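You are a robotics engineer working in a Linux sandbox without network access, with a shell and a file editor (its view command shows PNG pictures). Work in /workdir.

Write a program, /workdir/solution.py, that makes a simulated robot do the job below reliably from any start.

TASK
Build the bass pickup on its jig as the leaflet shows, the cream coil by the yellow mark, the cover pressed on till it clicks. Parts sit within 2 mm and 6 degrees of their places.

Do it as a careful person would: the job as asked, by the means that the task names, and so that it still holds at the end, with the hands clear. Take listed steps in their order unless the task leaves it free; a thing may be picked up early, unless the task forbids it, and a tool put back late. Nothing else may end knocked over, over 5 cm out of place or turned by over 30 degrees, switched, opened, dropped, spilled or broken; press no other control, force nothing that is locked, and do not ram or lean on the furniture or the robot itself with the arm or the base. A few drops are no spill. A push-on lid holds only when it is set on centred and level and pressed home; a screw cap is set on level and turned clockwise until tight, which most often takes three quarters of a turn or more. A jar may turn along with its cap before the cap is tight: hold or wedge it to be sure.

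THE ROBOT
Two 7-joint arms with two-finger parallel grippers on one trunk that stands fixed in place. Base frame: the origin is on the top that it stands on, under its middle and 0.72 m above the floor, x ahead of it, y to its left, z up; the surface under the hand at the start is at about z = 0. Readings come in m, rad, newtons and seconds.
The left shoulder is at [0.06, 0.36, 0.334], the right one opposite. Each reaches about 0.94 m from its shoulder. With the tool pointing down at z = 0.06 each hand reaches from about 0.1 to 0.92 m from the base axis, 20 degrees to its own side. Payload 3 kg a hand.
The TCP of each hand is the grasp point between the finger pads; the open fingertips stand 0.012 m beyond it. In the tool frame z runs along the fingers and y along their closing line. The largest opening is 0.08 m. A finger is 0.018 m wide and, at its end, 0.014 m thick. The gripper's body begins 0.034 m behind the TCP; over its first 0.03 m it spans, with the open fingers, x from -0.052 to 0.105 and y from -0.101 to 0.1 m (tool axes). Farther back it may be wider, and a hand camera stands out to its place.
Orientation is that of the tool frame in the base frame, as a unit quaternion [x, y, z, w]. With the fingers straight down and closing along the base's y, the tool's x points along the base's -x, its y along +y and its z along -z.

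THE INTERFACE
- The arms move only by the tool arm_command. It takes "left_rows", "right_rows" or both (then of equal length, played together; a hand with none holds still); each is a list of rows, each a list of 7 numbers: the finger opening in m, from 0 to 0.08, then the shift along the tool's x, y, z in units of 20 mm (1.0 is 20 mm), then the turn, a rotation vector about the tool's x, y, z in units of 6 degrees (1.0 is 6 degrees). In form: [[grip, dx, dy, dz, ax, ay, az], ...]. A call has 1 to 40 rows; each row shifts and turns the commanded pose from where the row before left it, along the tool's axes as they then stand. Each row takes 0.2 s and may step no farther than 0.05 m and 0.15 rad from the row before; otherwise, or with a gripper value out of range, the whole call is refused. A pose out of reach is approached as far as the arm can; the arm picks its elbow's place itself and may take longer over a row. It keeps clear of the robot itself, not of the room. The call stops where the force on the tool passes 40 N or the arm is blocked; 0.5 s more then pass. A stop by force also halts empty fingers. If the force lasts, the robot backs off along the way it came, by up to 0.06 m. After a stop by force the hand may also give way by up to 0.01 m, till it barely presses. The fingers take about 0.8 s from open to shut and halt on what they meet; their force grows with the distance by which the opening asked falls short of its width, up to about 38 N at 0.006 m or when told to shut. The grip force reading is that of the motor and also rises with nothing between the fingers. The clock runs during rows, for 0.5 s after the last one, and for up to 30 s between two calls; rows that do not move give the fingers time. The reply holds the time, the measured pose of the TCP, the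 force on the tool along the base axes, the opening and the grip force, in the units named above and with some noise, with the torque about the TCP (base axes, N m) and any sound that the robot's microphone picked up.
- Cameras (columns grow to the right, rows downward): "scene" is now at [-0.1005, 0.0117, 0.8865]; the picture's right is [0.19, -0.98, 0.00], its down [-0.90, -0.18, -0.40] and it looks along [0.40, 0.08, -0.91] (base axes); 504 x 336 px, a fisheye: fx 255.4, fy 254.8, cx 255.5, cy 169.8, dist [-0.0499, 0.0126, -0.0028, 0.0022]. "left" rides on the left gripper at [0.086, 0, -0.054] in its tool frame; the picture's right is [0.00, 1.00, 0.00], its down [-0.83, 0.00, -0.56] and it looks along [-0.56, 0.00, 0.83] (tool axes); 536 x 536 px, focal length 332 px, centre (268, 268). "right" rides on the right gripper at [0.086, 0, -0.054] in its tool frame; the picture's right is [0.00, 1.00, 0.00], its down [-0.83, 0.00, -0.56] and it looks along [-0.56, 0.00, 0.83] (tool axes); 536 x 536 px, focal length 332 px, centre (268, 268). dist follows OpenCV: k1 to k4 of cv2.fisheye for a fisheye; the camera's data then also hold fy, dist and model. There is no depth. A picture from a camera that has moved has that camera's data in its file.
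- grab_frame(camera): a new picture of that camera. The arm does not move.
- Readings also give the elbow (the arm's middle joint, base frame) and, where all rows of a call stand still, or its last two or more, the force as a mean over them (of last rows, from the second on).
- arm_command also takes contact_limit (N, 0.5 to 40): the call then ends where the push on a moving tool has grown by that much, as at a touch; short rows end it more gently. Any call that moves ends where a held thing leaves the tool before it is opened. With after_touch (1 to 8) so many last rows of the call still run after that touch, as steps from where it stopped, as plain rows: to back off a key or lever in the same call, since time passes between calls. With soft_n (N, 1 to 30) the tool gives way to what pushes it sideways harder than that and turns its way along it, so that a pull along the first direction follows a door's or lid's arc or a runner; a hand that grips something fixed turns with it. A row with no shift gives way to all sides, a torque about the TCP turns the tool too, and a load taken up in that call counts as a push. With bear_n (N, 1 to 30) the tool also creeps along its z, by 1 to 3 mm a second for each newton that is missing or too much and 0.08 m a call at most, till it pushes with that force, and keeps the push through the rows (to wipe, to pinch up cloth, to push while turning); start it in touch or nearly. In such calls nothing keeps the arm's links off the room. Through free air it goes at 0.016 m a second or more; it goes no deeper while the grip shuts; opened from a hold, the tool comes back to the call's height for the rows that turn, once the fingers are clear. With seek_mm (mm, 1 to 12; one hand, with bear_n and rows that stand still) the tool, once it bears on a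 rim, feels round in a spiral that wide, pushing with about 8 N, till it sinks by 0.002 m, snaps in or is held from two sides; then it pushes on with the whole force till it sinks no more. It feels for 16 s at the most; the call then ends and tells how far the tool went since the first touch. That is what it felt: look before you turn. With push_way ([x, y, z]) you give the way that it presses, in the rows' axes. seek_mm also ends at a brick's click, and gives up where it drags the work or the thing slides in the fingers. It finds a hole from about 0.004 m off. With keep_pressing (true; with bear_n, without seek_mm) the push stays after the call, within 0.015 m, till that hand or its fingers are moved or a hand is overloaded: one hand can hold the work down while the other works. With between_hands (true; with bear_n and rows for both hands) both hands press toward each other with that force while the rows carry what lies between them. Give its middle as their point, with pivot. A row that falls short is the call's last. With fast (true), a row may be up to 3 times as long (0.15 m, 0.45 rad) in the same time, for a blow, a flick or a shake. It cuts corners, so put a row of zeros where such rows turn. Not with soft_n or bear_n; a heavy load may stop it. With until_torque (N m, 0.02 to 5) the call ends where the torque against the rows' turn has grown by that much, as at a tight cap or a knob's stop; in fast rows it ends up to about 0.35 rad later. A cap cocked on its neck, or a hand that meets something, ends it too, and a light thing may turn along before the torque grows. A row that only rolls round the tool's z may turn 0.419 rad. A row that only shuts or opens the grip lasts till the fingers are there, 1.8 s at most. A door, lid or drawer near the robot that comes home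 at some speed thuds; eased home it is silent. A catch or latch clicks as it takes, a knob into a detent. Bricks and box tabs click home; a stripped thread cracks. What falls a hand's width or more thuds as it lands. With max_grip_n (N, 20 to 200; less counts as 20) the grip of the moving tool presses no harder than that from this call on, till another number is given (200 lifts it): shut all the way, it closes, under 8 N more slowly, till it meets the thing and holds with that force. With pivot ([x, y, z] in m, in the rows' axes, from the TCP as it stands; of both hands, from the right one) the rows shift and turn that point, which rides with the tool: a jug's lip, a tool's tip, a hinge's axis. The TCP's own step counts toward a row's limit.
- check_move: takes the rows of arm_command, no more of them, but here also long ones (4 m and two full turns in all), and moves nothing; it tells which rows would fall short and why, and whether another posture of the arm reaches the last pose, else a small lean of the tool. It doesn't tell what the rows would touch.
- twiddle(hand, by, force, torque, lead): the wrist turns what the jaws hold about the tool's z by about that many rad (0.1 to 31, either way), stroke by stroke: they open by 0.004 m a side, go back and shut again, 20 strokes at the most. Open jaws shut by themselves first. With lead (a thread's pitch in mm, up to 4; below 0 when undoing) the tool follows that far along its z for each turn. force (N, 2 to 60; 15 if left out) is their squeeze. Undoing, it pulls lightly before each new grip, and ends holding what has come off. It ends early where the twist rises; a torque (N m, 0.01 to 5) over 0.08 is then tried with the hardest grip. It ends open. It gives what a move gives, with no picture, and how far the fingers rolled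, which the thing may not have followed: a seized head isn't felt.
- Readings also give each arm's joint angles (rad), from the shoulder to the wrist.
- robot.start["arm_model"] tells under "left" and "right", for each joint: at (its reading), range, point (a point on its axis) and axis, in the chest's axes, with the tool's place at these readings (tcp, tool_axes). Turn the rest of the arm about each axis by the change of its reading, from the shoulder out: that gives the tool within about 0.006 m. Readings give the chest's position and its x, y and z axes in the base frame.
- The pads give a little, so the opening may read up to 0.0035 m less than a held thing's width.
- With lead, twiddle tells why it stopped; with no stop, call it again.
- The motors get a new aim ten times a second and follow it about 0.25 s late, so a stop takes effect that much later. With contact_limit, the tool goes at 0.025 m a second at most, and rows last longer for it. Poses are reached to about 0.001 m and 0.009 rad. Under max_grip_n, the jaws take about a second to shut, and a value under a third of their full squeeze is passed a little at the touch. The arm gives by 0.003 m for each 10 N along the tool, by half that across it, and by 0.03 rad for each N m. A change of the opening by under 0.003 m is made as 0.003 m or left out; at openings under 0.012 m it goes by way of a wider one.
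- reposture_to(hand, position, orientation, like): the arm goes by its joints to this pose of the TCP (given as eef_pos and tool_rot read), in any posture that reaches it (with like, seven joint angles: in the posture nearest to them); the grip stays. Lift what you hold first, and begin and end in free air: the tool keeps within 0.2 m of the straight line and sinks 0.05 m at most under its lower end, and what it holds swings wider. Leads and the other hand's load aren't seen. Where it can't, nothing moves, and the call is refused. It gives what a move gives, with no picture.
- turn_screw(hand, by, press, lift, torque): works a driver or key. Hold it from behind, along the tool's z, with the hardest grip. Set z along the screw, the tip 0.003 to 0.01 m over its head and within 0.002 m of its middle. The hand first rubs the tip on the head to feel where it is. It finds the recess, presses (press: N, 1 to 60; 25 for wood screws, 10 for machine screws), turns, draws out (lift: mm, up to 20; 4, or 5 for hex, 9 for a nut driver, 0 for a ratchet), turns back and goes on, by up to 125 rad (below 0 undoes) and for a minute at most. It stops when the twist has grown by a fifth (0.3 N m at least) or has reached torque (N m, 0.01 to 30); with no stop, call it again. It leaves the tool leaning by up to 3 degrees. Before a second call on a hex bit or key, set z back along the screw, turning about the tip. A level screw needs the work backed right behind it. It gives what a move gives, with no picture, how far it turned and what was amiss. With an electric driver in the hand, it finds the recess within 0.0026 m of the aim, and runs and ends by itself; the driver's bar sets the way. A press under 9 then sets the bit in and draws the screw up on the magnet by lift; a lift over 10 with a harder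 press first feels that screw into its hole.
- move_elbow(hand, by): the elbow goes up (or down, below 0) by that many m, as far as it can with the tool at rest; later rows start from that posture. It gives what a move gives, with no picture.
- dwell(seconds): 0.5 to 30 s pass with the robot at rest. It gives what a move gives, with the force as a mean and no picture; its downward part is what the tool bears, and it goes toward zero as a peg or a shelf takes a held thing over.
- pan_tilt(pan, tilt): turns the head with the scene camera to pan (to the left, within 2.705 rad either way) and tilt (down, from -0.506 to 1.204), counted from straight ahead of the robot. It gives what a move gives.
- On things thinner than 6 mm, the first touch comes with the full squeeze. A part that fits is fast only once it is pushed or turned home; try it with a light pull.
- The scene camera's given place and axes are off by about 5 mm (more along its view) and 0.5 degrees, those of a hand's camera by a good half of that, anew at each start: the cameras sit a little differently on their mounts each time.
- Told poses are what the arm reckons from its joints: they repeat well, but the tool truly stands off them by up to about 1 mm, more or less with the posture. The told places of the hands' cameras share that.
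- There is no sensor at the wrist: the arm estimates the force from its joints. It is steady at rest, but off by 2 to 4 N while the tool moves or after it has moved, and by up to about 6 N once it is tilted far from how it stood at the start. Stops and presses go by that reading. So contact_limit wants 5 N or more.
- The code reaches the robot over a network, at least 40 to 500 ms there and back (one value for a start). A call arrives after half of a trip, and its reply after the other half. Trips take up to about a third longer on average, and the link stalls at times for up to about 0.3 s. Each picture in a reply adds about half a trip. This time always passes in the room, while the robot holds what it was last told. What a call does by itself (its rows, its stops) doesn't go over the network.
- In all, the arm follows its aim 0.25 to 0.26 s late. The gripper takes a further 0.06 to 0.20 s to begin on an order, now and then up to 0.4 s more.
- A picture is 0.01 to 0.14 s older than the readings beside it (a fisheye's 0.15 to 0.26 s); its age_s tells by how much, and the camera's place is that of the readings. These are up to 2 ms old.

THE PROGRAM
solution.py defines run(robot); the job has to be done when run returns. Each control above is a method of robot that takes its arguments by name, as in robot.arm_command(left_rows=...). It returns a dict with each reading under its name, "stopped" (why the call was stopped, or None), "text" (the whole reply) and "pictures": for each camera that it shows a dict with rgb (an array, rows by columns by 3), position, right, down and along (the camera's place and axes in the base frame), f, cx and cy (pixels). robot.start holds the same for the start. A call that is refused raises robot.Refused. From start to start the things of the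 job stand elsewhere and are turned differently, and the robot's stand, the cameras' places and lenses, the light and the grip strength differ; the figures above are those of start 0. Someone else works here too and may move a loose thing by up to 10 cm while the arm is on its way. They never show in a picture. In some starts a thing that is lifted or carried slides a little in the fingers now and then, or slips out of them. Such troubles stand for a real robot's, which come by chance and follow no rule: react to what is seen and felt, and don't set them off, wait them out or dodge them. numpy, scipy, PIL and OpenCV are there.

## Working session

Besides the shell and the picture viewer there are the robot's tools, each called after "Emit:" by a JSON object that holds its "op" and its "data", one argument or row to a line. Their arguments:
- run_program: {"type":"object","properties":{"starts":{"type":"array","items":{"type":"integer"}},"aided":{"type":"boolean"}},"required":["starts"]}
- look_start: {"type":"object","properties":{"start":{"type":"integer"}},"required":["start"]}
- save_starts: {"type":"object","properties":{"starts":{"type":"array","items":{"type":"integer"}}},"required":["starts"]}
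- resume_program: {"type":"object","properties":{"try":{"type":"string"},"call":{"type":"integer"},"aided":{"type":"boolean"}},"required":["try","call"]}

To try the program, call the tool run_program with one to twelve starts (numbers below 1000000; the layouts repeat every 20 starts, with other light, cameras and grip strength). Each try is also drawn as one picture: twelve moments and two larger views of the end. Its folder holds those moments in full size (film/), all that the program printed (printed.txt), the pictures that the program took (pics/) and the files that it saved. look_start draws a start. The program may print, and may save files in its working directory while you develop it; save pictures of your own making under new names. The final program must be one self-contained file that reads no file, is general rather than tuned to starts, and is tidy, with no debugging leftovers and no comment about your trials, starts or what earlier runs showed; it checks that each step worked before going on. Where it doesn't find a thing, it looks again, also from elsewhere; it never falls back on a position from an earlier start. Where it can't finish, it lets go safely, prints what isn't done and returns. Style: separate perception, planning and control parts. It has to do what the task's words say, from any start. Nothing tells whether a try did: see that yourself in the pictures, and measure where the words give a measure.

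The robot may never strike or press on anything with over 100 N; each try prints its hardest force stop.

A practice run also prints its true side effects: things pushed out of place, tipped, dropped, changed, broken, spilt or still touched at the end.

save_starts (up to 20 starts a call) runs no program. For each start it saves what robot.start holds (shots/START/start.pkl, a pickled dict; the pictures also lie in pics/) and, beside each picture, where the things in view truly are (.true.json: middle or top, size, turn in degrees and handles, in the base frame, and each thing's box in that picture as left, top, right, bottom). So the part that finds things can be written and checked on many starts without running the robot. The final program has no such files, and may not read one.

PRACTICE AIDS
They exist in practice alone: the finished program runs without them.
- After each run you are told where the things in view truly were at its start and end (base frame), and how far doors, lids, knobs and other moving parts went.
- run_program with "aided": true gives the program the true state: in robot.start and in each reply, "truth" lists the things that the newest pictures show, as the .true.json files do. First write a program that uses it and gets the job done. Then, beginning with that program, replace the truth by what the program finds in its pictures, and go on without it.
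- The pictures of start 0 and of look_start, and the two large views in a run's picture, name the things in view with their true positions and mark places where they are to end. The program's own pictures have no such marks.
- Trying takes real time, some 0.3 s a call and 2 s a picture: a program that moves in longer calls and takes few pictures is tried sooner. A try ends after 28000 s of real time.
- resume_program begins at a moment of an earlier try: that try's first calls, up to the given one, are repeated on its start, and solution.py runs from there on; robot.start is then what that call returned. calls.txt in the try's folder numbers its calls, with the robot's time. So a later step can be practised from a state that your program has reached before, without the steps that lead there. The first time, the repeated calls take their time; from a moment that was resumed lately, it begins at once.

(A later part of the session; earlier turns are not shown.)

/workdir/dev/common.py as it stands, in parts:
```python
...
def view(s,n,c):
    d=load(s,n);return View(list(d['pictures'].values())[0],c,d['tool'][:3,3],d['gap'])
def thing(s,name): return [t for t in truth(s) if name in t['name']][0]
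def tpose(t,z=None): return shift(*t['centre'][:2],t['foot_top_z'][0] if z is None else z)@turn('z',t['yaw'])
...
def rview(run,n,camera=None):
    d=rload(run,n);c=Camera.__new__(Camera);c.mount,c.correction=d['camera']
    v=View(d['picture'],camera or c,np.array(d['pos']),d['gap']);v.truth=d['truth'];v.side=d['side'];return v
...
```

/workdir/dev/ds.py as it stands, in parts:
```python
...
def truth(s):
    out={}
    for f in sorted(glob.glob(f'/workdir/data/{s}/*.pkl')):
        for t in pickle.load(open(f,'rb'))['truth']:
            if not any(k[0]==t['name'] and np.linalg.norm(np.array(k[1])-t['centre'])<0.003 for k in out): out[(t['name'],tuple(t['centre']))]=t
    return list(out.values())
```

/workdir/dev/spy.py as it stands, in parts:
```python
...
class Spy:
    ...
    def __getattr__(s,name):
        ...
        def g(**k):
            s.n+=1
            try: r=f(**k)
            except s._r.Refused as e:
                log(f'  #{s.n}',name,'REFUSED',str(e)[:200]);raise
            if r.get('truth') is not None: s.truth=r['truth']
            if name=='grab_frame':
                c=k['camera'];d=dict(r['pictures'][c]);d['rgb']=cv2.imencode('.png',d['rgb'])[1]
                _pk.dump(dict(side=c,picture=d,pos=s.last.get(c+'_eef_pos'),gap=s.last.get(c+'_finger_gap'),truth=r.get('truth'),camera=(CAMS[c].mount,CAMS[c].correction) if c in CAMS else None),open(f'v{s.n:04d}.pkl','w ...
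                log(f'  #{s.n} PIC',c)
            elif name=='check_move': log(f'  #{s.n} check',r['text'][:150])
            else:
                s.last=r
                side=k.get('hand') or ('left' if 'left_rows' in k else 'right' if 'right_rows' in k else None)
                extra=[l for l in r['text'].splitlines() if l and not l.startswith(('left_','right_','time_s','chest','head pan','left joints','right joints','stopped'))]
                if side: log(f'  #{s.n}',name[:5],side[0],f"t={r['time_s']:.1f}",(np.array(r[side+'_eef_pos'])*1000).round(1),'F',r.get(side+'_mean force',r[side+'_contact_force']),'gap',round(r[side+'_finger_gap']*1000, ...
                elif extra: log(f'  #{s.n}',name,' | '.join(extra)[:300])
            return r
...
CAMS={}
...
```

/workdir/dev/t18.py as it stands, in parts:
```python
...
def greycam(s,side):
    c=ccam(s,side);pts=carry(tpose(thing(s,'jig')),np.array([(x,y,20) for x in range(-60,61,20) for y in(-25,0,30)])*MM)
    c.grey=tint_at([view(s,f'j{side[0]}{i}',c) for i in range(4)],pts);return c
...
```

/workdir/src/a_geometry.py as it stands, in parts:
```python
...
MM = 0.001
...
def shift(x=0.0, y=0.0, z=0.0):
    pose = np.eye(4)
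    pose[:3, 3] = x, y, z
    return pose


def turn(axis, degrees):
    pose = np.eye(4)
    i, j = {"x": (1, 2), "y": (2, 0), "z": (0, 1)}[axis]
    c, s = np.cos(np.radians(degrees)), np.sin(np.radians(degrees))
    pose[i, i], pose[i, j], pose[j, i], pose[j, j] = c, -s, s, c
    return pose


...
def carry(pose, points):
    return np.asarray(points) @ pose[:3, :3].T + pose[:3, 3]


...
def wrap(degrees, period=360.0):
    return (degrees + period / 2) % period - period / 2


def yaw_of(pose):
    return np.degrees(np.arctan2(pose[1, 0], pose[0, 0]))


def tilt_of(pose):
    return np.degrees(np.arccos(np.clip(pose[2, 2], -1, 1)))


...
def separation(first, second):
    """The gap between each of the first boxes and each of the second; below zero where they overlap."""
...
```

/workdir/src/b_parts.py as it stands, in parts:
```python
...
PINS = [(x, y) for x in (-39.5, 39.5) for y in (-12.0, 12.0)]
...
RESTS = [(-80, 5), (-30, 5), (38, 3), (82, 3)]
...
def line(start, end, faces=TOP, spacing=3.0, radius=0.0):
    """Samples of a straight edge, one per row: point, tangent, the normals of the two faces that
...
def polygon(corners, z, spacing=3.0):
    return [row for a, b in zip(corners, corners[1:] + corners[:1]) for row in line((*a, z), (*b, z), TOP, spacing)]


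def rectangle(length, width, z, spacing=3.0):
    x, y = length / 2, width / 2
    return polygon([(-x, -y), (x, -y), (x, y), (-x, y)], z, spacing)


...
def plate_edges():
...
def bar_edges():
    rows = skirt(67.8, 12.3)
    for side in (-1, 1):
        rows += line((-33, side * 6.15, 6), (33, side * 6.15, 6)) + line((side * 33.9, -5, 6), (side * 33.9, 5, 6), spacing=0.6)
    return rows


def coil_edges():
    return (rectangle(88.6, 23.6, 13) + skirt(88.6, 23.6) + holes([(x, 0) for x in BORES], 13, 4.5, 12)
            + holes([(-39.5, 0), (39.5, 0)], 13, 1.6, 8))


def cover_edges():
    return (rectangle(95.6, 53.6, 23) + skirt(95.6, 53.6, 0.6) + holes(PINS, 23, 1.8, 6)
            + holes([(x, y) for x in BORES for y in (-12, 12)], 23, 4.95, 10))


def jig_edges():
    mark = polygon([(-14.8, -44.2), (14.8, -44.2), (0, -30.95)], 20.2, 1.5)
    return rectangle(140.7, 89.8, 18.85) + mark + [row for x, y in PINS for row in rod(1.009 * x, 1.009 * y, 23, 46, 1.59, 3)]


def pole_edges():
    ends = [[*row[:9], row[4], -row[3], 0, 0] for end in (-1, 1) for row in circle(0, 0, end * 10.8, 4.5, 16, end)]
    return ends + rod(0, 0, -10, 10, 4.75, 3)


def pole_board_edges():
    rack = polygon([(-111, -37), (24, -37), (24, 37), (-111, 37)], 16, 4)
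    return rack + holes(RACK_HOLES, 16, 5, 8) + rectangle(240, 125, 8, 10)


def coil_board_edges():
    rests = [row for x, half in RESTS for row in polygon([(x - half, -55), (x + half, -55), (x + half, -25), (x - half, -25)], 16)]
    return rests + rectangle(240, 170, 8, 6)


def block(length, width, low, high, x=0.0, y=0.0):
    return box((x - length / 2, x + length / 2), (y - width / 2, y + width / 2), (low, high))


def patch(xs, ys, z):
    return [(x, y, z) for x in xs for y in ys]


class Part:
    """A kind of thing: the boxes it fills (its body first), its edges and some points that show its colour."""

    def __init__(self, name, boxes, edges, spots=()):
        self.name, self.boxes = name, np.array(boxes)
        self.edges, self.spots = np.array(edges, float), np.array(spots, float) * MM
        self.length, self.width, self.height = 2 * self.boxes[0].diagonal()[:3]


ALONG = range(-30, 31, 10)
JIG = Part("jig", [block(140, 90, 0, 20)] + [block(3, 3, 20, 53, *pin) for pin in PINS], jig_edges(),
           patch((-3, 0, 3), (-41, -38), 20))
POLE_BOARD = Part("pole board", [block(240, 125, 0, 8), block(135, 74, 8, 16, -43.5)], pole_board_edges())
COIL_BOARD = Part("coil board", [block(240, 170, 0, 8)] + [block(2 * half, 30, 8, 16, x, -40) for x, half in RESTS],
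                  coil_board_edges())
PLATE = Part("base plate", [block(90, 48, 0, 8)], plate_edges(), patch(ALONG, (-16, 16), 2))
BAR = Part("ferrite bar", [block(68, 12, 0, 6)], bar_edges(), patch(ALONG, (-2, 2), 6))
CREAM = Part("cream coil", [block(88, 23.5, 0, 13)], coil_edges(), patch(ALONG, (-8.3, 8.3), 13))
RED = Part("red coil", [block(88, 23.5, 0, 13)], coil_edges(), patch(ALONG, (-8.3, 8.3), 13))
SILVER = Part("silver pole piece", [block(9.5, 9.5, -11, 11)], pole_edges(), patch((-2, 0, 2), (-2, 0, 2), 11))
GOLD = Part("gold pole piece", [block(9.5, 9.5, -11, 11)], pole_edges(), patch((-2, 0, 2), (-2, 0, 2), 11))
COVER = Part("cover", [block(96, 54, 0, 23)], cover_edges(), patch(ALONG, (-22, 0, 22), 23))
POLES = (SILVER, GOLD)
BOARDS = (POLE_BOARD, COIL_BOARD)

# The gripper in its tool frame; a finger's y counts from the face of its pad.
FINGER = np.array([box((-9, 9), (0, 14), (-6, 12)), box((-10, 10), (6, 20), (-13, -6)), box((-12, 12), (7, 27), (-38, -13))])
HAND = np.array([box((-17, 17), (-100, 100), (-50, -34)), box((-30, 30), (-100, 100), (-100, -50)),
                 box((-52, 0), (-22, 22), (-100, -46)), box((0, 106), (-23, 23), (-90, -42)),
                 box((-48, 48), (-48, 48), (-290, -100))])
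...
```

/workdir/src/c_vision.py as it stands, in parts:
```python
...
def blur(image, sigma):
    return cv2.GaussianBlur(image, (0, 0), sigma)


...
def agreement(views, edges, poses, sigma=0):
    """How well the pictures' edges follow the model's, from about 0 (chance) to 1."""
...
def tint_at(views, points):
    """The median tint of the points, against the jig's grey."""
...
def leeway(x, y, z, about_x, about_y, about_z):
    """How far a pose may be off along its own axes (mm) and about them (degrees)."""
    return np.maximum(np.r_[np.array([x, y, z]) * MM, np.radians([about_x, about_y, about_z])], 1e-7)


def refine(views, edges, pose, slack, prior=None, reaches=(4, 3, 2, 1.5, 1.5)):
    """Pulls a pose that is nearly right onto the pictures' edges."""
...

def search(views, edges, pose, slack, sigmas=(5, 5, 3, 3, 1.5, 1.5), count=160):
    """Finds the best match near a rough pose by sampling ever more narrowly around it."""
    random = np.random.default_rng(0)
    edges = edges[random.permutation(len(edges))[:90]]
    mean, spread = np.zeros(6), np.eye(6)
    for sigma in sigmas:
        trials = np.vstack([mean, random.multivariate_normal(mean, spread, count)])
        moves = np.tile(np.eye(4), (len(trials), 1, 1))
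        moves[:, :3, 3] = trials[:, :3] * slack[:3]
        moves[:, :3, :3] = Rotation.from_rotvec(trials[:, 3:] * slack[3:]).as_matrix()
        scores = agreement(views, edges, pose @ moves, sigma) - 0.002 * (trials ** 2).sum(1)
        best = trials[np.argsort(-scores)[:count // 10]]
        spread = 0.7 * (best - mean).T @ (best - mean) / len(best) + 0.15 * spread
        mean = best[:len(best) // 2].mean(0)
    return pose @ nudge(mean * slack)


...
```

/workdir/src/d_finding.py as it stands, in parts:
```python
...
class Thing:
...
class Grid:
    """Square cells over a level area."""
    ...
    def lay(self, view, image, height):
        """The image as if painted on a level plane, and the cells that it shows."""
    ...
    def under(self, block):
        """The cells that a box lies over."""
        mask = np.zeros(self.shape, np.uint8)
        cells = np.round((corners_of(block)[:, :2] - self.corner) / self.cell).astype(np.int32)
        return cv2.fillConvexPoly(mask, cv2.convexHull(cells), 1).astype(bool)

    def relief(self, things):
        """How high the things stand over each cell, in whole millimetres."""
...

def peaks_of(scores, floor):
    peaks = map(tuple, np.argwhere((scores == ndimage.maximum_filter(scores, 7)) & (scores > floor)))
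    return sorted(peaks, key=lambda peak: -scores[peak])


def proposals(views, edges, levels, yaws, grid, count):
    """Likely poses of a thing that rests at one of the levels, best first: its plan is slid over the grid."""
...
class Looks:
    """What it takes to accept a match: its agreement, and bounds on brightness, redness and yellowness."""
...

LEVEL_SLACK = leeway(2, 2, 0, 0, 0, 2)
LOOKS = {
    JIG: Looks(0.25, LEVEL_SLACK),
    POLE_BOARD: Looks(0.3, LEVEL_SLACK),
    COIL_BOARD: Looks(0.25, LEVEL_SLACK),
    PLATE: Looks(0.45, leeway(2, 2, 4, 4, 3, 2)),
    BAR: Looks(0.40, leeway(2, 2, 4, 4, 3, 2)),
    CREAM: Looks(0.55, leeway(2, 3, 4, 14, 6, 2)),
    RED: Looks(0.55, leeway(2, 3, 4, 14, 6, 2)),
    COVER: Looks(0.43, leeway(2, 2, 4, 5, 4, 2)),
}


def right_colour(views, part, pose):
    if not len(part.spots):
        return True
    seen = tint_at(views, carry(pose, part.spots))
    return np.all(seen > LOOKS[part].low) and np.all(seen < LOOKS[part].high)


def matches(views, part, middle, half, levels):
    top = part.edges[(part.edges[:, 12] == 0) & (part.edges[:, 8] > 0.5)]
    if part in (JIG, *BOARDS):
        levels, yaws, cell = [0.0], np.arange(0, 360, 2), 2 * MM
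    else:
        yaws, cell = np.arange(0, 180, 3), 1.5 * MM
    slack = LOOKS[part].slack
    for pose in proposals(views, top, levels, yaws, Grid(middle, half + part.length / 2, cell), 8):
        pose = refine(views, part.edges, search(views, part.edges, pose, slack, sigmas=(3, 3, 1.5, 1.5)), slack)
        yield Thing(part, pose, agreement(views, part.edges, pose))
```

```bash
cd /workdir && python - <<'E'
p='src/b_parts.py';s=open(p).read()
s=s.replace("rectangle(240, 125, 8, 10)","rectangle(240, 125, 8, 5)")
s=s.replace('''    rests = [row for x, half in RESTS for row in polygon([(x - half, -55), (x + half, -55), (x + half, -25), (x - half, -25)], 16)]
''','''    rests = [row for x, half in RESTS[2:] for side in (-half, half) for y in (-55, -33)
             for row in line((x + side, y, 16), (x + side, y + 8, 16), spacing=1.5)]
''')
open(p,'w').write(s)
E
cd dev; cat > t19.py <<'E'
from t18 import *
res=collections.defaultdict(list)
for s in range(20):
    J=np.array(thing(s,'jig')['centre'][:2]);cr,cl=greycam(s,'right'),greycam(s,'left')
    R=[view(s,n,cr) for n in('c0','c1','c2')];L=[view(s,n,cl) for n in('p0','p1','p3','p4','p5')]
    aR=J+[0,.24];aL=J-[0,.24];h=np.array([.16,.17]);t0=time.time()
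    for part,name,V,mid in [(COIL_BOARD,'coil board',R,aR),(POLE_BOARD,'pole board',L,aL),(BAR,'ferrite',R,aR),(BAR,'ferrite',L,aL)]:
        t=thing(s,name)
        for i,m in enumerate(matches(V,part,mid,h,[0,.008,.016])):
            q=m.pose;c=carry(q,[0,0,part.height/2]);e=(c-t['centre'])*1000
            ok=np.linalg.norm(e[:2])<6 and abs(wrap(yaw_of(q)-t['yaw'],360 if part in(JIG,*BOARDS) else 180))<7
            d=[tint_at(V,carry(q@shift(0,y,-.003*(y!=0)),part.spots))[0] for y in(0,-.011,.011)] if part is BAR else (0,0,0)
            res[name].append((s,ok,i,m.score,min(d[1:])-d[0],max(d[1:])-d[0],tint_at(V,carry(q,part.spots))[1] if part is BAR else 0,np.linalg.norm(e[:2])))
for k,v in res.items():
    v=np.array(v);g=np.array([max(v[(v[:,0]==s)&(v[:,1]==1)],key=lambda r:r[3],default=np.zeros(8)) for s in range(20)])
    print(k,'good min',g[:,2:7].min(0),'max',g[:,2:7].max(0),'margin',np.sort([g[s,3]-v[(v[:,0]==s)&(v[:,1]==0),3].max() for s in range(20)])[:5])
    b=v[v[:,1]==0]
    if k=='ferrite': print(b[b[:,3]>.38][:,[0,3,4,5,6,7]].T);print(g[:,3:7].T)
E
python t19.py
```

```text
coil board good min [0.   0.54 0.   0.   0.  ] max [0.   0.72 0.   0.   0.  ] margin [0.2  0.23 0.24 0.25 0.26]
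pole board good min [0.   0.56 0.   0.   0.  ] max [0.   0.76 0.   0.   0.  ] margin [0.07 0.08 0.09 0.09 0.09]
ferrite good min [ 0.    0.46 -0.24 -0.15  0.38] max [5.   0.63 0.2  0.66 0.68] margin [0.05 0.05 0.05 0.07 0.07]
[[  0.     0.     0.     0.     0.     1.     1.     1.     1.     1.     2.     2.     2.     2.     2.     3.     3.     3.     3.     3.     3.     3.     4.     4.     4.     4.     4.     4.
    4.     4.     4.     4.     4.     5.     5.     5.     5.     6.     6.     6.     6.     6.     6.     6.     7.     7.     7.     7.     7.     7.     7.     8.     8.     8.     8.     8.
    8.     8.     8.     9.     9.     9.     9.     9.     9.     9.    10.    10.    10.    10.    10.    10.    10.    10.    10.    10.    11.    11.    11.    11.    11.    11.    11.    11.
   11.    11.    11.    12.    12.    12.    12.    12.    12.    12.    12.    12.    12.    12.    13.    13.    13.    13.    13.    13.    13.    13.    13.    13.    14.    14.    14.    14.
   14.    15.    15.    15.    15.    15.    16.    16.    16.    16.    16.    16.    16.    16.    16.    16.    16.    17.    17.    17.    17.    17.    17.    17.    17.    17.    17.    18.
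   18.    18.    18.    18.    18.    18.    18.    18.    18.    18.    19.    19.    19.    19.    19.    19.    19.    19.    19.  ]
 [  0.39   0.4    0.39   0.4    0.42   0.4    0.41   0.39   0.41   0.4    0.47   0.39   0.38   0.39   0.38   0.41   0.42   0.4    0.39   0.43   0.4    0.39   0.43   0.42   0.41   0.42   0.44   0.44
    0.41   0.41   0.38   0.43   0.39   0.43   0.44   0.46   0.39   0.44   0.48   0.46   0.41   0.42   0.41   0.39   0.42   0.43   0.42   0.44   0.41   0.4    0.44   0.4    0.46   0.42   0.39   0.4
    0.46   0.4    0.38   0.43   0.48   0.44   0.42   0.42   0.43   0.39   0.5    0.47   0.41   0.42   0.48   0.42   0.4    0.39   0.39   0.38   0.46   0.39   0.42   0.42   0.38   0.41   0.43   0.4
    0.4    0.42   0.39   0.42   0.42   0.4    0.43   0.42   0.43   0.41   0.43   0.41   0.42   0.4    0.45   0.45   0.42   0.4    0.42   0.38   0.4    0.42   0.4    0.4    0.38   0.47   0.46   0.45
    0.39   0.46   0.47   0.42   0.41   0.45   0.43   0.39   0.4    0.41   0.41   0.39   0.41   0.4    0.39   0.4    0.39   0.44   0.48   0.41   0.51   0.42   0.41   0.41   0.39   0.42   0.39   0.42
    0.42   0.42   0.39   0.4    0.39   0.42   0.4    0.39   0.39   0.39   0.45   0.45   0.47   0.41   0.45   0.48   0.39   0.44   0.44]
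 [ -0.04  -0.02  -0.02  -0.32  -0.51  -0.03  -0.01  -0.15  -0.48  -0.81  -0.27  -0.17  -0.13  -0.33  -0.45  -0.26  -0.19  -0.4   -0.18  -0.33  -0.25  -1.03  -0.06  -0.06  -0.11  -0.04  -0.22  -0.21
   -0.05  -0.12  -0.38  -0.79  -0.66   0.01   0.    -0.33  -0.49  -0.24   0.01  -0.97   0.02  -0.38  -0.53  -0.31  -0.01  -0.    -0.07  -0.32  -0.35  -0.13  -0.57  -0.13  -0.2   -0.09  -0.17  -0.12
    0.3   -0.26  -0.44  -0.01   0.05  -0.4   -0.03  -0.01  -0.67  -0.13   0.03  -0.08  -0.04  -0.04  -0.16  -0.49  -0.75  -0.7   -0.27  -0.26  -0.06  -0.12  -0.09  -0.08  -0.04  -0.06  -0.4   -0.33
   -0.29  -0.54  -0.28  -0.08  -0.04  -0.02  -0.03  -0.01  -0.37  -0.41  -0.32  -0.16  -0.2   -0.13  -0.12  -0.21  -0.12  -0.01  -0.27  -0.04  -0.14  -0.81  -1.05  -0.26  -0.05  -0.29  -0.79  -0.79
   -0.36  -0.05  -0.05  -0.2   -0.24   0.06  -0.37  -0.15  -0.17   0.22  -0.34  -0.43   0.34  -0.14  -0.86  -0.25  -0.12  -0.31  -0.52  -0.04  -0.32  -0.06  -0.15  -0.22  -0.25  -0.4   -0.43  -0.24
    0.03  -0.1   -0.05  -0.    -0.08  -0.33  -0.71  -0.62  -0.34  -0.22   0.    -0.    -0.03  -0.03  -0.23  -0.42  -0.23  -0.63  -0.62]
 [  0.03  -0.01   0.02  -0.06  -0.05  -0.01   0.07  -0.1    0.05  -0.02   0.06  -0.03  -0.04  -0.05  -0.08  -0.04  -0.03  -0.     0.02  -0.27   0.12  -0.07  -0.02  -0.01   0.01  -0.02   0.07   0.4
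    0.09  -0.03  -0.01  -0.08  -0.06   0.01   0.01   0.11  -0.08   0.02   0.06  -0.08   0.1    0.27  -0.1   -0.09   0.02   0.02   0.     0.05   0.37   0.07  -0.14  -0.02   0.06  -0.04  -0.04   0.02
    0.36   0.01  -0.07   0.05   0.12  -0.    -0.01   0.09  -0.1    0.03   0.04   0.17  -0.01  -0.03   0.04   0.21  -0.04  -0.08   0.05  -0.14   0.12   0.19   0.14   0.1    0.21   0.1    0.01  -0.08
   -0.04  -0.06   0.03  -0.03  -0.03   0.03   0.02   0.13   0.08  -0.08  -0.18   0.08   0.01   0.08  -0.01  -0.01  -0.01   0.17   0.01   0.14   0.01  -0.07   0.02   0.04  -0.04   0.02  -0.16  -0.19
   -0.14  -0.05   0.02  -0.04   0.11   0.19   0.01   0.18   0.18   0.63   0.04  -0.13   0.53   0.12  -0.     0.01   0.02   0.22   0.05   0.19   0.25   0.11   0.05  -0.08  -0.13  -0.13   0.08  -0.03
    0.06   0.02   0.02   0.2    0.01   0.02  -0.02  -0.    -0.19   0.09   0.01   0.14   0.07   0.04   0.02   0.07  -0.12  -0.1   -0.1 ]
 [  0.21   0.19   0.19   1.07   1.11  -0.05  -0.06  -0.07   0.25   0.45   0.34   0.18   0.18   1.11   1.03   0.3    0.31   0.42   0.23   1.17   1.13   1.06   0.23   0.23   0.14   0.22   0.43   0.24
    0.29  -0.    -0.02   1.17   1.08   0.     0.01   0.27   1.07   0.09   0.12   0.55   0.15   2.06   1.11   1.01   0.1    0.1    0.1    0.34   0.22   0.06   1.13   0.01   0.22   0.02   0.02   0.01
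    3.56   0.35   1.05   0.07   0.11   0.34   0.06   3.4    1.1    0.01   0.13   0.12   0.14   0.16   0.12   0.3    1.03   1.01   1.05   1.1    0.19   2.05   0.16   0.16   0.09   0.18   0.33   1.05
    1.04   1.17   1.09   0.06   0.05   0.05   0.1    3.46   0.4    1.03   1.06  -0.04  -0.02   1.09   0.1    0.1    0.1    0.23   0.44   0.19   0.     1.15   1.06   1.14   0.13   0.32   0.58   0.58
    0.05   0.24   0.28   0.24   0.37   0.16   0.35   0.16   0.16   3.5    0.08   1.11   0.26   1.15   1.04   1.07   0.01   0.23   0.32   0.2    0.23   0.25  -0.05   1.02   1.01   1.11   1.07   0.08
    0.1    0.08   3.74   3.65   3.74   0.02   1.05   1.05   1.05   1.1    0.05   3.19   3.21   0.1    3.24   0.36   1.07   1.15   1.15]
 [173.21 144.52 143.04 407.71 284.38 143.74 139.95 101.04  80.38 183.98  79.83 142.16 139.16 314.71 437.19 138.4  140.58  78.38 341.84 318.86 415.2  441.78 141.93 144.56 186.81 140.29  81.03 113.02
  173.95 344.36 511.45 320.01 443.13 138.66 140.49  80.14 320.05 141.68 170.99 155.5   87.96  87.38 285.86 408.58 144.04 147.78 142.07  80.85 112.97 344.41 321.08 141.4   79.5  150.76 137.33  66.78
  130.57 107.53 323.26 143.19 172.47  78.48  95.89 110.65 291.23 314.92 102.44  59.94 144.15 171.02  51.38  77.39 425.22 425.07 399.42 302.58 171.36  91.44 143.14 141.7  183.74 148.68  77.22 412.61
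  412.91 288.69 387.63 142.   140.1  145.87 172.88 101.1   77.89 433.44 310.55 334.42 337.5  406.06 141.95 140.47 150.41 176.59  79.3  168.77 344.71 319.76 442.99 416.14 143.48  80.25 142.8  143.23
  347.23 143.19 173.25 140.8   79.09 101.65  79.53 140.23 142.14 131.69 344.22 322.93 488.29 353.69 444.8  419.82 351.17 182.58  78.19 141.96 178.61 172.05 327.67 423.44 423.46 300.86 397.84 142.87
  174.07 115.99  83.02 101.87 103.11 325.94 422.79 422.48 299.79 395.93 141.63 143.65 137.36 172.5  128.65  78.28 429.46 306.42 306.39]]
[[ 0.57  0.46  0.51  0.53  0.6   0.61  0.6   0.57  0.61  0.61  0.57  0.57  0.59  0.58  0.53  0.6   0.52  0.63  0.49  0.56]
 [ 0.07 -0.2  -0.19 -0.07 -0.15 -0.24 -0.03 -0.05 -0.19  0.07  0.03  0.13  0.04 -0.   -0.14  0.09  0.2   0.1   0.01  0.08]
 [ 0.66  0.49  0.1   0.36  0.14  0.04  0.43  0.14 -0.15  0.38  0.53  0.28  0.35  0.13  0.04  0.32  0.38  0.38  0.64  0.11]
 [ 0.58  0.38  0.54  0.68  0.6   0.41  0.52  0.52  0.42  0.51  0.57  0.56  0.5   0.52  0.53  0.61  0.58  0.62  0.51  0.47]]
```

```bash
cd /workdir && python - <<'E'
p='src/b_parts.py';s=open(p).read()
i=s.index('class Part:');j=s.index('# The gripper in its')
s=s[:i]+'''class Part:
    """A kind of thing: its size, its edges, some points that show its colour and the boxes that it fills."""

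    def __init__(self, name, size, edges, spots=(), boxes=None):
        self.name, (self.length, self.width, self.height) = name, np.array(size) * MM
        self.edges, self.spots = np.array(edges, float), np.array(spots, float) * MM
        self.boxes = np.array(boxes or [block(size[0], size[1], 0, size[2])])


ALONG = range(-30, 31, 10)
JIG = Part("jig", (140, 90, 20), jig_edges(), patch((-3, 0, 3), (-41, -38), 20),
           [block(140, 90, 0, 20)] + [block(3, 3, 20, 53, *pin) for pin in PINS])
POLE_BOARD = Part("pole board", (240, 125, 16), pole_board_edges(), (), [block(240, 125, 0, 8), block(135, 74, 8, 16, -43.5)])
COIL_BOARD = Part("coil board", (240, 170, 16), coil_board_edges(), (),
                  [block(240, 170, 0, 8)] + [block(2 * half, 30, 8, 16, x, -40) for x, half in RESTS])
PLATE = Part("base plate", (90, 48, 8), plate_edges(), patch(ALONG, (-16, 16), 2),
             [block(90, 48, 0, 2), block(70, 2, 2, 8, y=-23), block(70, 2, 2, 8, y=23)])
BAR = Part("ferrite bar", (68, 12, 6), bar_edges(), patch(ALONG, (-2, 2), 6))
CREAM, RED = (Part(f"{colour} coil", (88, 23.5, 13), coil_edges(), patch(ALONG, (-8.3, 8.3), 13)) for colour in ("cream", "red"))
SILVER, GOLD = (Part(f"{colour} pole piece", (9.5, 9.5, 22), pole_edges(), patch((-2, 0, 2), (-2, 0, 2), 11),
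                     [block(9, 9, -11, 11)]) for colour in ("silver", "gold"))
COVER = Part("cover", (96, 54, 23), cover_edges(), patch(ALONG, (-22, 0, 22), 23))
POLES = (SILVER, GOLD)
BOARDS = (POLE_BOARD, COIL_BOARD)
JIG_GREY = np.array(patch(range(-60, 61, 20), (-25, 0, 30), 20)) * MM
JIG_MARK = block(26, 12, 20, 20, y=-39)
PIN_TIPS = 53 * MM

'''+s[j:]
open(p,'w').write(s)

p='src/d_finding.py';s=open(p).read()
i=s.index('LEVEL_SLACK =')
s=s[:i]+'''LEVEL_SLACK = leeway(2, 2, 0, 0, 0, 2)
LOOKS = {
    JIG: Looks(0.22, LEVEL_SLACK, low=(-9, -9, 1.8), high=(9, 1.6, 9)),
    POLE_BOARD: Looks(0.42, LEVEL_SLACK),
    COIL_BOARD: Looks(0.42, LEVEL_SLACK),
    COVER: Looks(0.42, leeway(2, 2, 4, 5, 4, 2), low=(-9, -0.1, -9), high=(0.7, 0.6, 9)),
    RED: Looks(0.55, leeway(2, 3, 4, 14, 6, 2), low=(-9, 2, -9)),
    CREAM: Looks(0.55, leeway(2, 3, 4, 14, 6, 2), low=(0.1, 0.2, -9), high=(9, 1, 9)),
    PLATE: Looks(0.45, leeway(2, 2, 4, 4, 3, 2), low=(-9, 0.1, -9), high=(9, 0.95, 9)),
    BAR: Looks(0.40, leeway(2, 2, 4, 4, 3, 2), low=(-9, 0.28, -9), high=(9, 0.92, 9)),
}


def right_colour(views, part, pose):
    if not len(part.spots):
        return True
    seen = tint_at(views, carry(pose, part.spots))
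    return np.all(seen > LOOKS[part].low) and np.all(seen < LOOKS[part].high)


def match(views, part, pose, slack):
    """The part as it fits the views best near a pose."""
    pose = refine(views, part.edges, search(views, part.edges, pose, slack), slack)
    return Thing(part, pose, agreement(views, part.edges, pose))


def boxes_of(things):
    return np.concatenate([thing.boxes for thing in things] + [[TABLE]])


def find_part(views, part, middle, half, others):
    """The best match for a part in an area, if it is good enough and doesn't run into the other things."""
    grid = Grid(middle, half + part.length / 2, 1.5 * MM)
    if part in (JIG, *BOARDS):
        levels, yaws = [0.0], np.arange(0, 360, 2)
    else:
        levels, yaws = levels_of(grid.relief(others)) * MM, np.arange(0, 180, 3)
    top = part.edges[(part.edges[:, 12] == 0) & (part.edges[:, 8] > 0.5)]
    found = [match(views, part, pose, LOOKS[part].slack) for pose in proposals(views, top, levels, yaws, grid, 10)]
    return max((thing for thing in found if thing.score > LOOKS[part].agreement and right_colour(views, part, thing.pose)
                and separation(thing.boxes, boxes_of(others)).min() > -3 * MM), key=lambda thing: thing.score, default=None)


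def metal_map(view):
    """How silver and how golden each pixel is."""
    light, red, yellow = cv2.split(view.tint - view.camera.grey)
    silver = 0.6 * light - np.minimum(2 * np.hypot(red - 0.38, yellow - 0.48), 1.2)
    return np.dstack([silver, np.clip(yellow - 0.8 * red - 0.4, 0, 1.2)])


def in_focus(grid, views, images, height):
    """The images averaged on a level plane, so that only what lies in it stays sharp; and how well it is seen."""
    total = cover = 0.0
    for view, image in zip(views, images):
        laid, seen = grid.lay(view, image, height)
        weight = (seen * np.clip(2 * cv2.blur(np.float32(seen), (25, 25)) - 1, 0.02, 1))[..., None]
        total, cover = total + weight * laid, cover + weight
    return blur(total / (cover + 1e-3), 1.0), np.clip(cover / 1.5, 0, 1)


def contrast(image, core, ring, strictness):
    """By how much a shape's core stands out from a ring around it, at every cell."""
    core_mean, ring_mean = (cv2.filter2D(image, -1, np.float32(shape / shape.sum())) for shape in (core, ring))
    return (0.7 * core_mean + 0.3 * cv2.erode(image, np.uint8(core))
            - (1 - strictness) * ring_mean - strictness * cv2.dilate(image, np.uint8(ring)))


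def pole_blobs(grid, views, images, level, room):
    """Spots that look like a pole piece standing or lying at a level: kind, pose, slack and contrast."""
    y, x = np.mgrid[-17:18, -17:18]
    image, seen = in_focus(grid, views, images, level + 22 * MM)
    scores = contrast(image, np.hypot(x, y) < 3.2, np.abs(np.hypot(x, y) - 6.8) < 0.5, 0.45) * seen * room
    for peak in peaks_of(scores.max(-1), 0.07)[:40]:
        yield POLES[scores[peak].argmax()], shift(*grid.places[peak], level + 11 * MM), leeway(1, 1, 0.2, 0, 0, 0), scores[peak].max()
    image, seen = in_focus(grid, views, images, level + 7 * MM)
    yaws, scores = np.arange(0, 180, 12), []
    for yaw in yaws:
        turned = (x + 1j * y) * np.exp(-1j * np.radians(yaw))
        along, across = np.abs(turned.real), np.abs(turned.imag)
        ring = np.abs(np.maximum(along - 14, across - 6.3)) < 0.5
        scores.append(contrast(image, (along < 9) & (across < 1.6), ring, 0.8) * seen * room)
    scores = np.stack(scores, 2)
    for peak in peaks_of(scores.max((2, 3)), 0.07)[:20]:
        way, kind = divmod(scores[peak].argmax(), 2)
        pose = shift(*grid.places[peak], level + 4.75 * MM) @ turn("z", yaws[way]) @ turn("y", 90)
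        yield POLES[kind], pose, leeway(0.2, 1, 1, 6, 0, 0), scores[peak].max()


def find_poles(views, middle, half, others):
    """The loose pole pieces in an area, on the table or on the other things, the surest first."""
    grid, images, found = Grid(middle, half + 20 * MM, MM), [metal_map(view) for view in views], []
    heights = grid.relief(others)
    for level in levels_of(heights):
        room = ndimage.maximum_filter(heights == level, 7) & (ndimage.maximum_filter(heights, 3) <= level)
        room = np.dstack([room, room])
        for jig in (thing for thing in others if thing.part is JIG):
            room[grid.under(jig.pose @ JIG_MARK), POLES.index(GOLD)] = False
        for part, pose, slack, score in pole_blobs(grid, views, images, level * MM, room):
            pose = refine(views, part.edges, pose, slack, reaches=(2, 1.5))
            found.append(Thing(part, pose, score + agreement(views, part.edges, pose)))
    return distinct(thing for thing in found if thing.score > POLE_SURE)


POLE_SURE = 0.4


def distinct(things):
    """The things, the surest first, without those that are a second sighting of another."""
    kept = []
    for thing in sorted(things, key=lambda thing: -thing.score):
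        if all(np.linalg.norm(thing.place - other.place) > (9 if thing.score > 0.8 * other.score else 12) * MM for other in kept):
            kept.append(thing)
    return kept


'''
s=s.replace('''def peaks_of(''','''def levels_of(heights):
    levels, cells = np.unique(heights, return_counts=True)
    return levels[cells > 150]


def peaks_of(''')
open(p,'w').write(s)
p='src/b_parts.py';s=open(p).read()
s=s.replace('PIN_TIPS = 53 * MM\n','PIN_TIPS = 53 * MM\nTABLE = block(3000, 3000, -100, 0)\n')
open(p,'w').write(s)
p='src/c_vision.py';s=open(p).read()
s=s.replace('sigmas=(5, 5, 3, 3, 1.5, 1.5)','sigmas=(3, 3, 1.5, 1.5)')
open(p,'w').write(s)
p='dev/common.py';s=open(p).read()
s=s.replace("c.mount,c.correction=d['camera']","c.mount,c.correction=d['camera'][:2];c.grey=d['camera'][2] if len(d['camera'])>2 else np.zeros(3,np.float32)")
open(p,'w').write(s)
p='dev/spy.py';s=open(p).read()
s=s.replace("CAMS[c].correction)","CAMS[c].correction,CAMS[c].grey)")
open(p,'w').write(s)
E
cd dev; cat > t20.py <<'E'
from t18 import *
import common;common.POLE_SURE=0.1
for s in range(20):
    J=np.array(thing(s,'jig')['centre'][:2]);cr,cl=greycam(s,'right'),greycam(s,'left')
    R=[view(s,n,cr) for n in('c0','c1','c2')];L=[view(s,n,cl) for n in('p0','p1','p3','p4','p5')]
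    h=np.array([.16,.17]);t0=time.time();out=[]
    for V,mid in((L,J-[0,.24]),(R,J+[0,.24])):
        things=[Thing(JIG,tpose(thing(s,'jig'),0))]
        for part in list(LOOKS)[1:]:
            m=find_part(V,part,mid,h,things)
            if m:
                things.append(m);t=thing(s,part.name);e=np.linalg.norm(carry(m.pose,[0,0,part.height/2])-t['centre'])*1000
                out.append(f'{part.name[:3]}{m.score:.2f}/{e:.0f}')
        P=find_poles(V,mid,h,things);T=[t for t in truth(s) if 'pole piece' in t['name']]
        ok=[any(np.linalg.norm(p.pose[:3,3]-t['centre'])<.004 and p.lying==(t['tilt']>45) and p.part.name==t['name'] for t in T) for p in P]
        out.append(f"P{sum(ok)} {min([p.score for p,o in zip(P,ok) if o],default=0):.2f} F{max([p.score for p,o in zip(P,ok) if not o],default=0):.2f} |")
    print(s,' '.join(out),round(time.time()-t0))
E
python t20.py
```

```text
0 pol0.65/1 cov0.57/1 fer0.45/413 P8 0.65 F0.30 | coi0.55/1 red0.74/1 cre0.65/1 bas0.55/1 fer0.57/1 P0 0.00 F0.23 | 19
1 pol0.66/1 cov0.60/1 P8 0.78 F0.18 | coi0.55/1 cre0.67/2 fer0.46/2 P0 0.00 F0.42 | 17
2 pol0.63/1 cov0.59/2 fer0.46/443 P8 0.59 F0.26 | coi0.64/0 red0.85/1 bas0.59/1 fer0.51/1 P0 0.00 F0.34 | 17
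3 pol0.70/1 cov0.69/1 P8 0.84 F0.13 | coi0.59/1 red0.80/1 cre0.74/1 bas0.53/2 fer0.53/1 P0 0.00 F0.27 | 19
4 pol0.68/0 cov0.67/1 P8 0.85 F0.00 | coi0.68/1 red0.88/1 cre0.77/2 bas0.64/2 fer0.60/1 P0 0.00 F0.30 | 19
5 pol0.66/0 P8 0.56 F0.17 | coi0.61/2 red0.81/1 cre0.78/2 bas0.60/2 fer0.61/1 P0 0.00 F0.29 | 18
6 pol0.70/1 cov0.55/1 P8 0.92 F0.14 | coi0.65/0 red0.82/1 cre0.76/0 bas0.68/1 fer0.60/1 P0 0.00 F0.31 | 19
7 pol0.73/1 cov0.67/1 P8 0.85 F0.21 | coi0.67/1 red0.87/1 cre0.79/2 bas0.63/1 fer0.57/1 P0 0.00 F0.30 | 19
8 pol0.66/2 cov0.54/1 P8 0.86 F0.16 | coi0.59/1 red0.85/1 cre0.79/1 bas0.54/0 fer0.61/0 P0 0.00 F0.36 | 19
9 pol0.63/2 P8 1.04 F0.23 | coi0.58/1 red0.81/1 cre0.76/1 bas0.66/2 fer0.61/1 P0 0.00 F0.27 | 18
10 pol0.64/1 cov0.65/1 P8 0.89 F0.15 | coi0.65/1 red0.87/0 cre0.78/2 bas0.63/1 fer0.57/1 P0 0.00 F0.26 | 19
11 pol0.60/1 cov0.62/1 P8 0.85 F0.15 | coi0.72/1 red0.86/1 cre0.83/1 bas0.69/1 fer0.57/1 P0 0.00 F0.32 | 17
12 pol0.76/1 cov0.73/1 P8 1.06 F0.35 | coi0.61/0 red0.81/1 cre0.82/1 bas0.64/1 fer0.59/1 P0 0.00 F0.39 | 16
13 pol0.74/1 cov0.68/1 P8 0.73 F0.15 | coi0.67/1 red0.88/2 cre0.79/2 bas0.60/1 fer0.58/2 P0 0.00 F0.26 | 16
14 pol0.62/2 P8 0.63 F0.14 | coi0.68/0 red0.84/1 cre0.71/1 bas0.63/1 fer0.53/1 P0 0.00 F0.25 | 15
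15 pol0.56/0 cov0.52/2 P8 0.60 F0.16 | coi0.71/1 red0.85/1 cre0.85/1 bas0.63/1 fer0.60/1 P0 0.00 F0.39 | 16
16 pol0.72/1 cov0.70/1 P8 0.87 F0.18 | coi0.60/1 red0.81/2 cre0.77/3 bas0.56/1 fer0.52/0 P0 0.00 F0.27 | 16
17 pol0.65/0 cov0.63/0 P8 0.84 F0.18 | coi0.62/1 red0.83/1 cre0.81/1 bas0.70/0 fer0.63/1 P0 0.00 F0.30 | 17
18 pol0.73/1 cov0.68/1 P8 0.85 F0.11 | coi0.54/0 red0.81/2 cre0.78/2 bas0.63/1 fer0.49/1 P0 0.00 F0.31 | 16
19 pol0.68/1 cov0.49/1 P8 0.92 F0.16 | coi0.67/1 red0.84/1 cre0.82/0 bas0.65/0 fer0.56/1 P0 0.00 F0.30 | 17
```

```bash
cd /workdir && python - <<'E'
p='src/b_parts.py';s=open(p).read()
s=s.replace('''patch(ALONG, (-22, 0, 22), 23))
''','''patch(ALONG, (-22, 0, 22), 23),
             [block(96, 54, 9, 23)] + [block(96, 2, 0, 9, y=y) for y in (-26, 26)] + [block(2, 54, 0, 9, x) for x in (-47, 47)])
''')
open(p,'w').write(s)
E
cd dev; cat > t21.py <<'E'
from t18 import *
for s,part in((1,RED),(1,PLATE),(2,CREAM),(5,COVER),(9,COVER),(14,COVER)):
    J=np.array(thing(s,'jig')['centre'][:2]);cr,cl=greycam(s,'right'),greycam(s,'left')
    R=[view(s,n,cr) for n in('c0','c1','c2')];L=[view(s,n,cl) for n in('p0','p1','p3','p4','p5')]
    h=np.array([.16,.17])
    V,mid,b=(L,J-[0,.24],POLE_BOARD) if part is COVER else (R,J+[0,.24],COIL_BOARD)
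    things=[Thing(JIG,tpose(thing(s,'jig'),0))];things.append(find_part(V,b,mid,h,things))
    grid=Grid(mid,h+part.length/2,.0015);lv=levels_of(grid.relief(things));print(s,part.name,lv,thing(s,part.name),things[1].pose[:3,3]*1000,yaw_of(things[1].pose))
    top = part.edges[(part.edges[:, 12] == 0) & (part.edges[:, 8] > 0.5)]
    for p in proposals(V,top,lv*MM,np.arange(0,180,3),grid,3):
        m=match(V,part,p,LOOKS[part].slack);print('  ',(m.pose[:3,3]*1000).round(),round(tilt_of(m.pose)),round(m.score,2),tint_at(V,carry(m.pose,part.spots)),(separation(m.boxes,boxes_of(things)).min()*1000).round(1))
E
python t21.py
```

```text
1 red coil [ 0.  8. 16. 20.] {'name': 'red coil', 'centre': [0.328, 0.243, 0.015], 'size': [0.088, 0.023, 0.013], 'yaw': 97.0, 'tilt': 0, 'foot_top_z': [0.008, 0.021]} [304.54 220.53   0.  ] -90.74032401678019
   [329. 244.   6.] 2 0.76 [-0.05  3.63  1.64] -3.2
   [398. 288.   5.] 9 0.67 [0.99 0.42 0.67] -2.0
   [327. 263.   6.] 2 0.47 [0.08 3.54 1.6 ] -3.2
1 base plate [ 0.  8. 16. 20.] {'name': 'pickup base plate', 'centre': [0.265, 0.275, 0.02], 'size': [0.09, 0.048, 0.008], 'yaw': -90.0, 'tilt': 0, 'foot_top_z': [0.016, 0.024]} [304.54 220.53   0.  ] -90.74032401678019
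   [265. 277.  14.] 3 0.58 [1.24 0.31 0.43] -3.3
   [316. 242.  17.] 1 0.37 [-0.07  0.8   0.3 ] 7.9
   [365. 238.   2.] 5 0.3 [ 0.31 -0.    0.03] -8.5
2 cream coil [ 0.  8. 16. 20.] {'name': 'cream coil', 'centre': [0.371, 0.303, 0.015], 'size': [0.088, 0.023, 0.013], 'yaw': -10.0, 'tilt': 0, 'foot_top_z': [0.008, 0.021]} [313.85 318.83   0.  ] -91.29356076976423
   [373. 201.   8.] 2 0.85 [0.28 3.65 1.69] -0.5
   [371. 305.   7.] 9 0.8 [0.67 0.57 0.76] -3.9
   [352. 308.   6.] 10 0.48 [0.67 0.56 0.75] -4.1
5 cover [ 0.  8. 16. 20.] {'name': 'pickup cover', 'centre': [0.209, -0.274, 0.017], 'size': [0.096, 0.054, 0.023], 'yaw': -157.0, 'tilt': 6, 'foot_top_z': [0.0, 0.035]} [ 270.41 -164.97    0.  ] -89.9509555039187
   [ 211. -273.    6.] 6 0.54 [0.06 0.16 0.19] -0.7
   [ 228. -266.    7.] 5 0.27 [0.01 0.16 0.19] -0.8
   [ 193. -280.    4.] 6 0.31 [0.18 0.15 0.21] -1.3
9 cover [ 0.  8. 16. 20.] {'name': 'pickup cover', 'centre': [0.212, -0.263, 0.018], 'size': [0.096, 0.054, 0.023], 'yaw': 52.0, 'tilt': 8, 'foot_top_z': [0.0, 0.037]} [ 262.9  -158.29   -0.  ] -90.19354327666001
   [ 212. -262.    6.] 8 0.58 [-0.02  0.25  0.26] -1.6
   [ 223. -248.    8.] 7 0.28 [-0.11  0.24  0.26] -1.8
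   [ 200. -277.    3.] 7 0.31 [0.04 0.23 0.27] -3.4
14 cover [ 0.  8. 16. 20.] {'name': 'pickup cover', 'centre': [0.317, -0.262, 0.017], 'size': [0.096, 0.054, 0.023], 'yaw': 70.0, 'tilt': 9, 'foot_top_z': [0.0, 0.034]} [ 269.11 -166.27    0.  ] -89.75942073361688
   [ 315. -261.    7.] 9 0.51 [-0.11  0.22  0.15] -0.4
   [279. -99.  -7.] 4 0.21 [0.39 1.06 1.26] -10.9
   [283. -26.  -3.] 6 0.19 [0.19 0.01 0.44] -5.7
```

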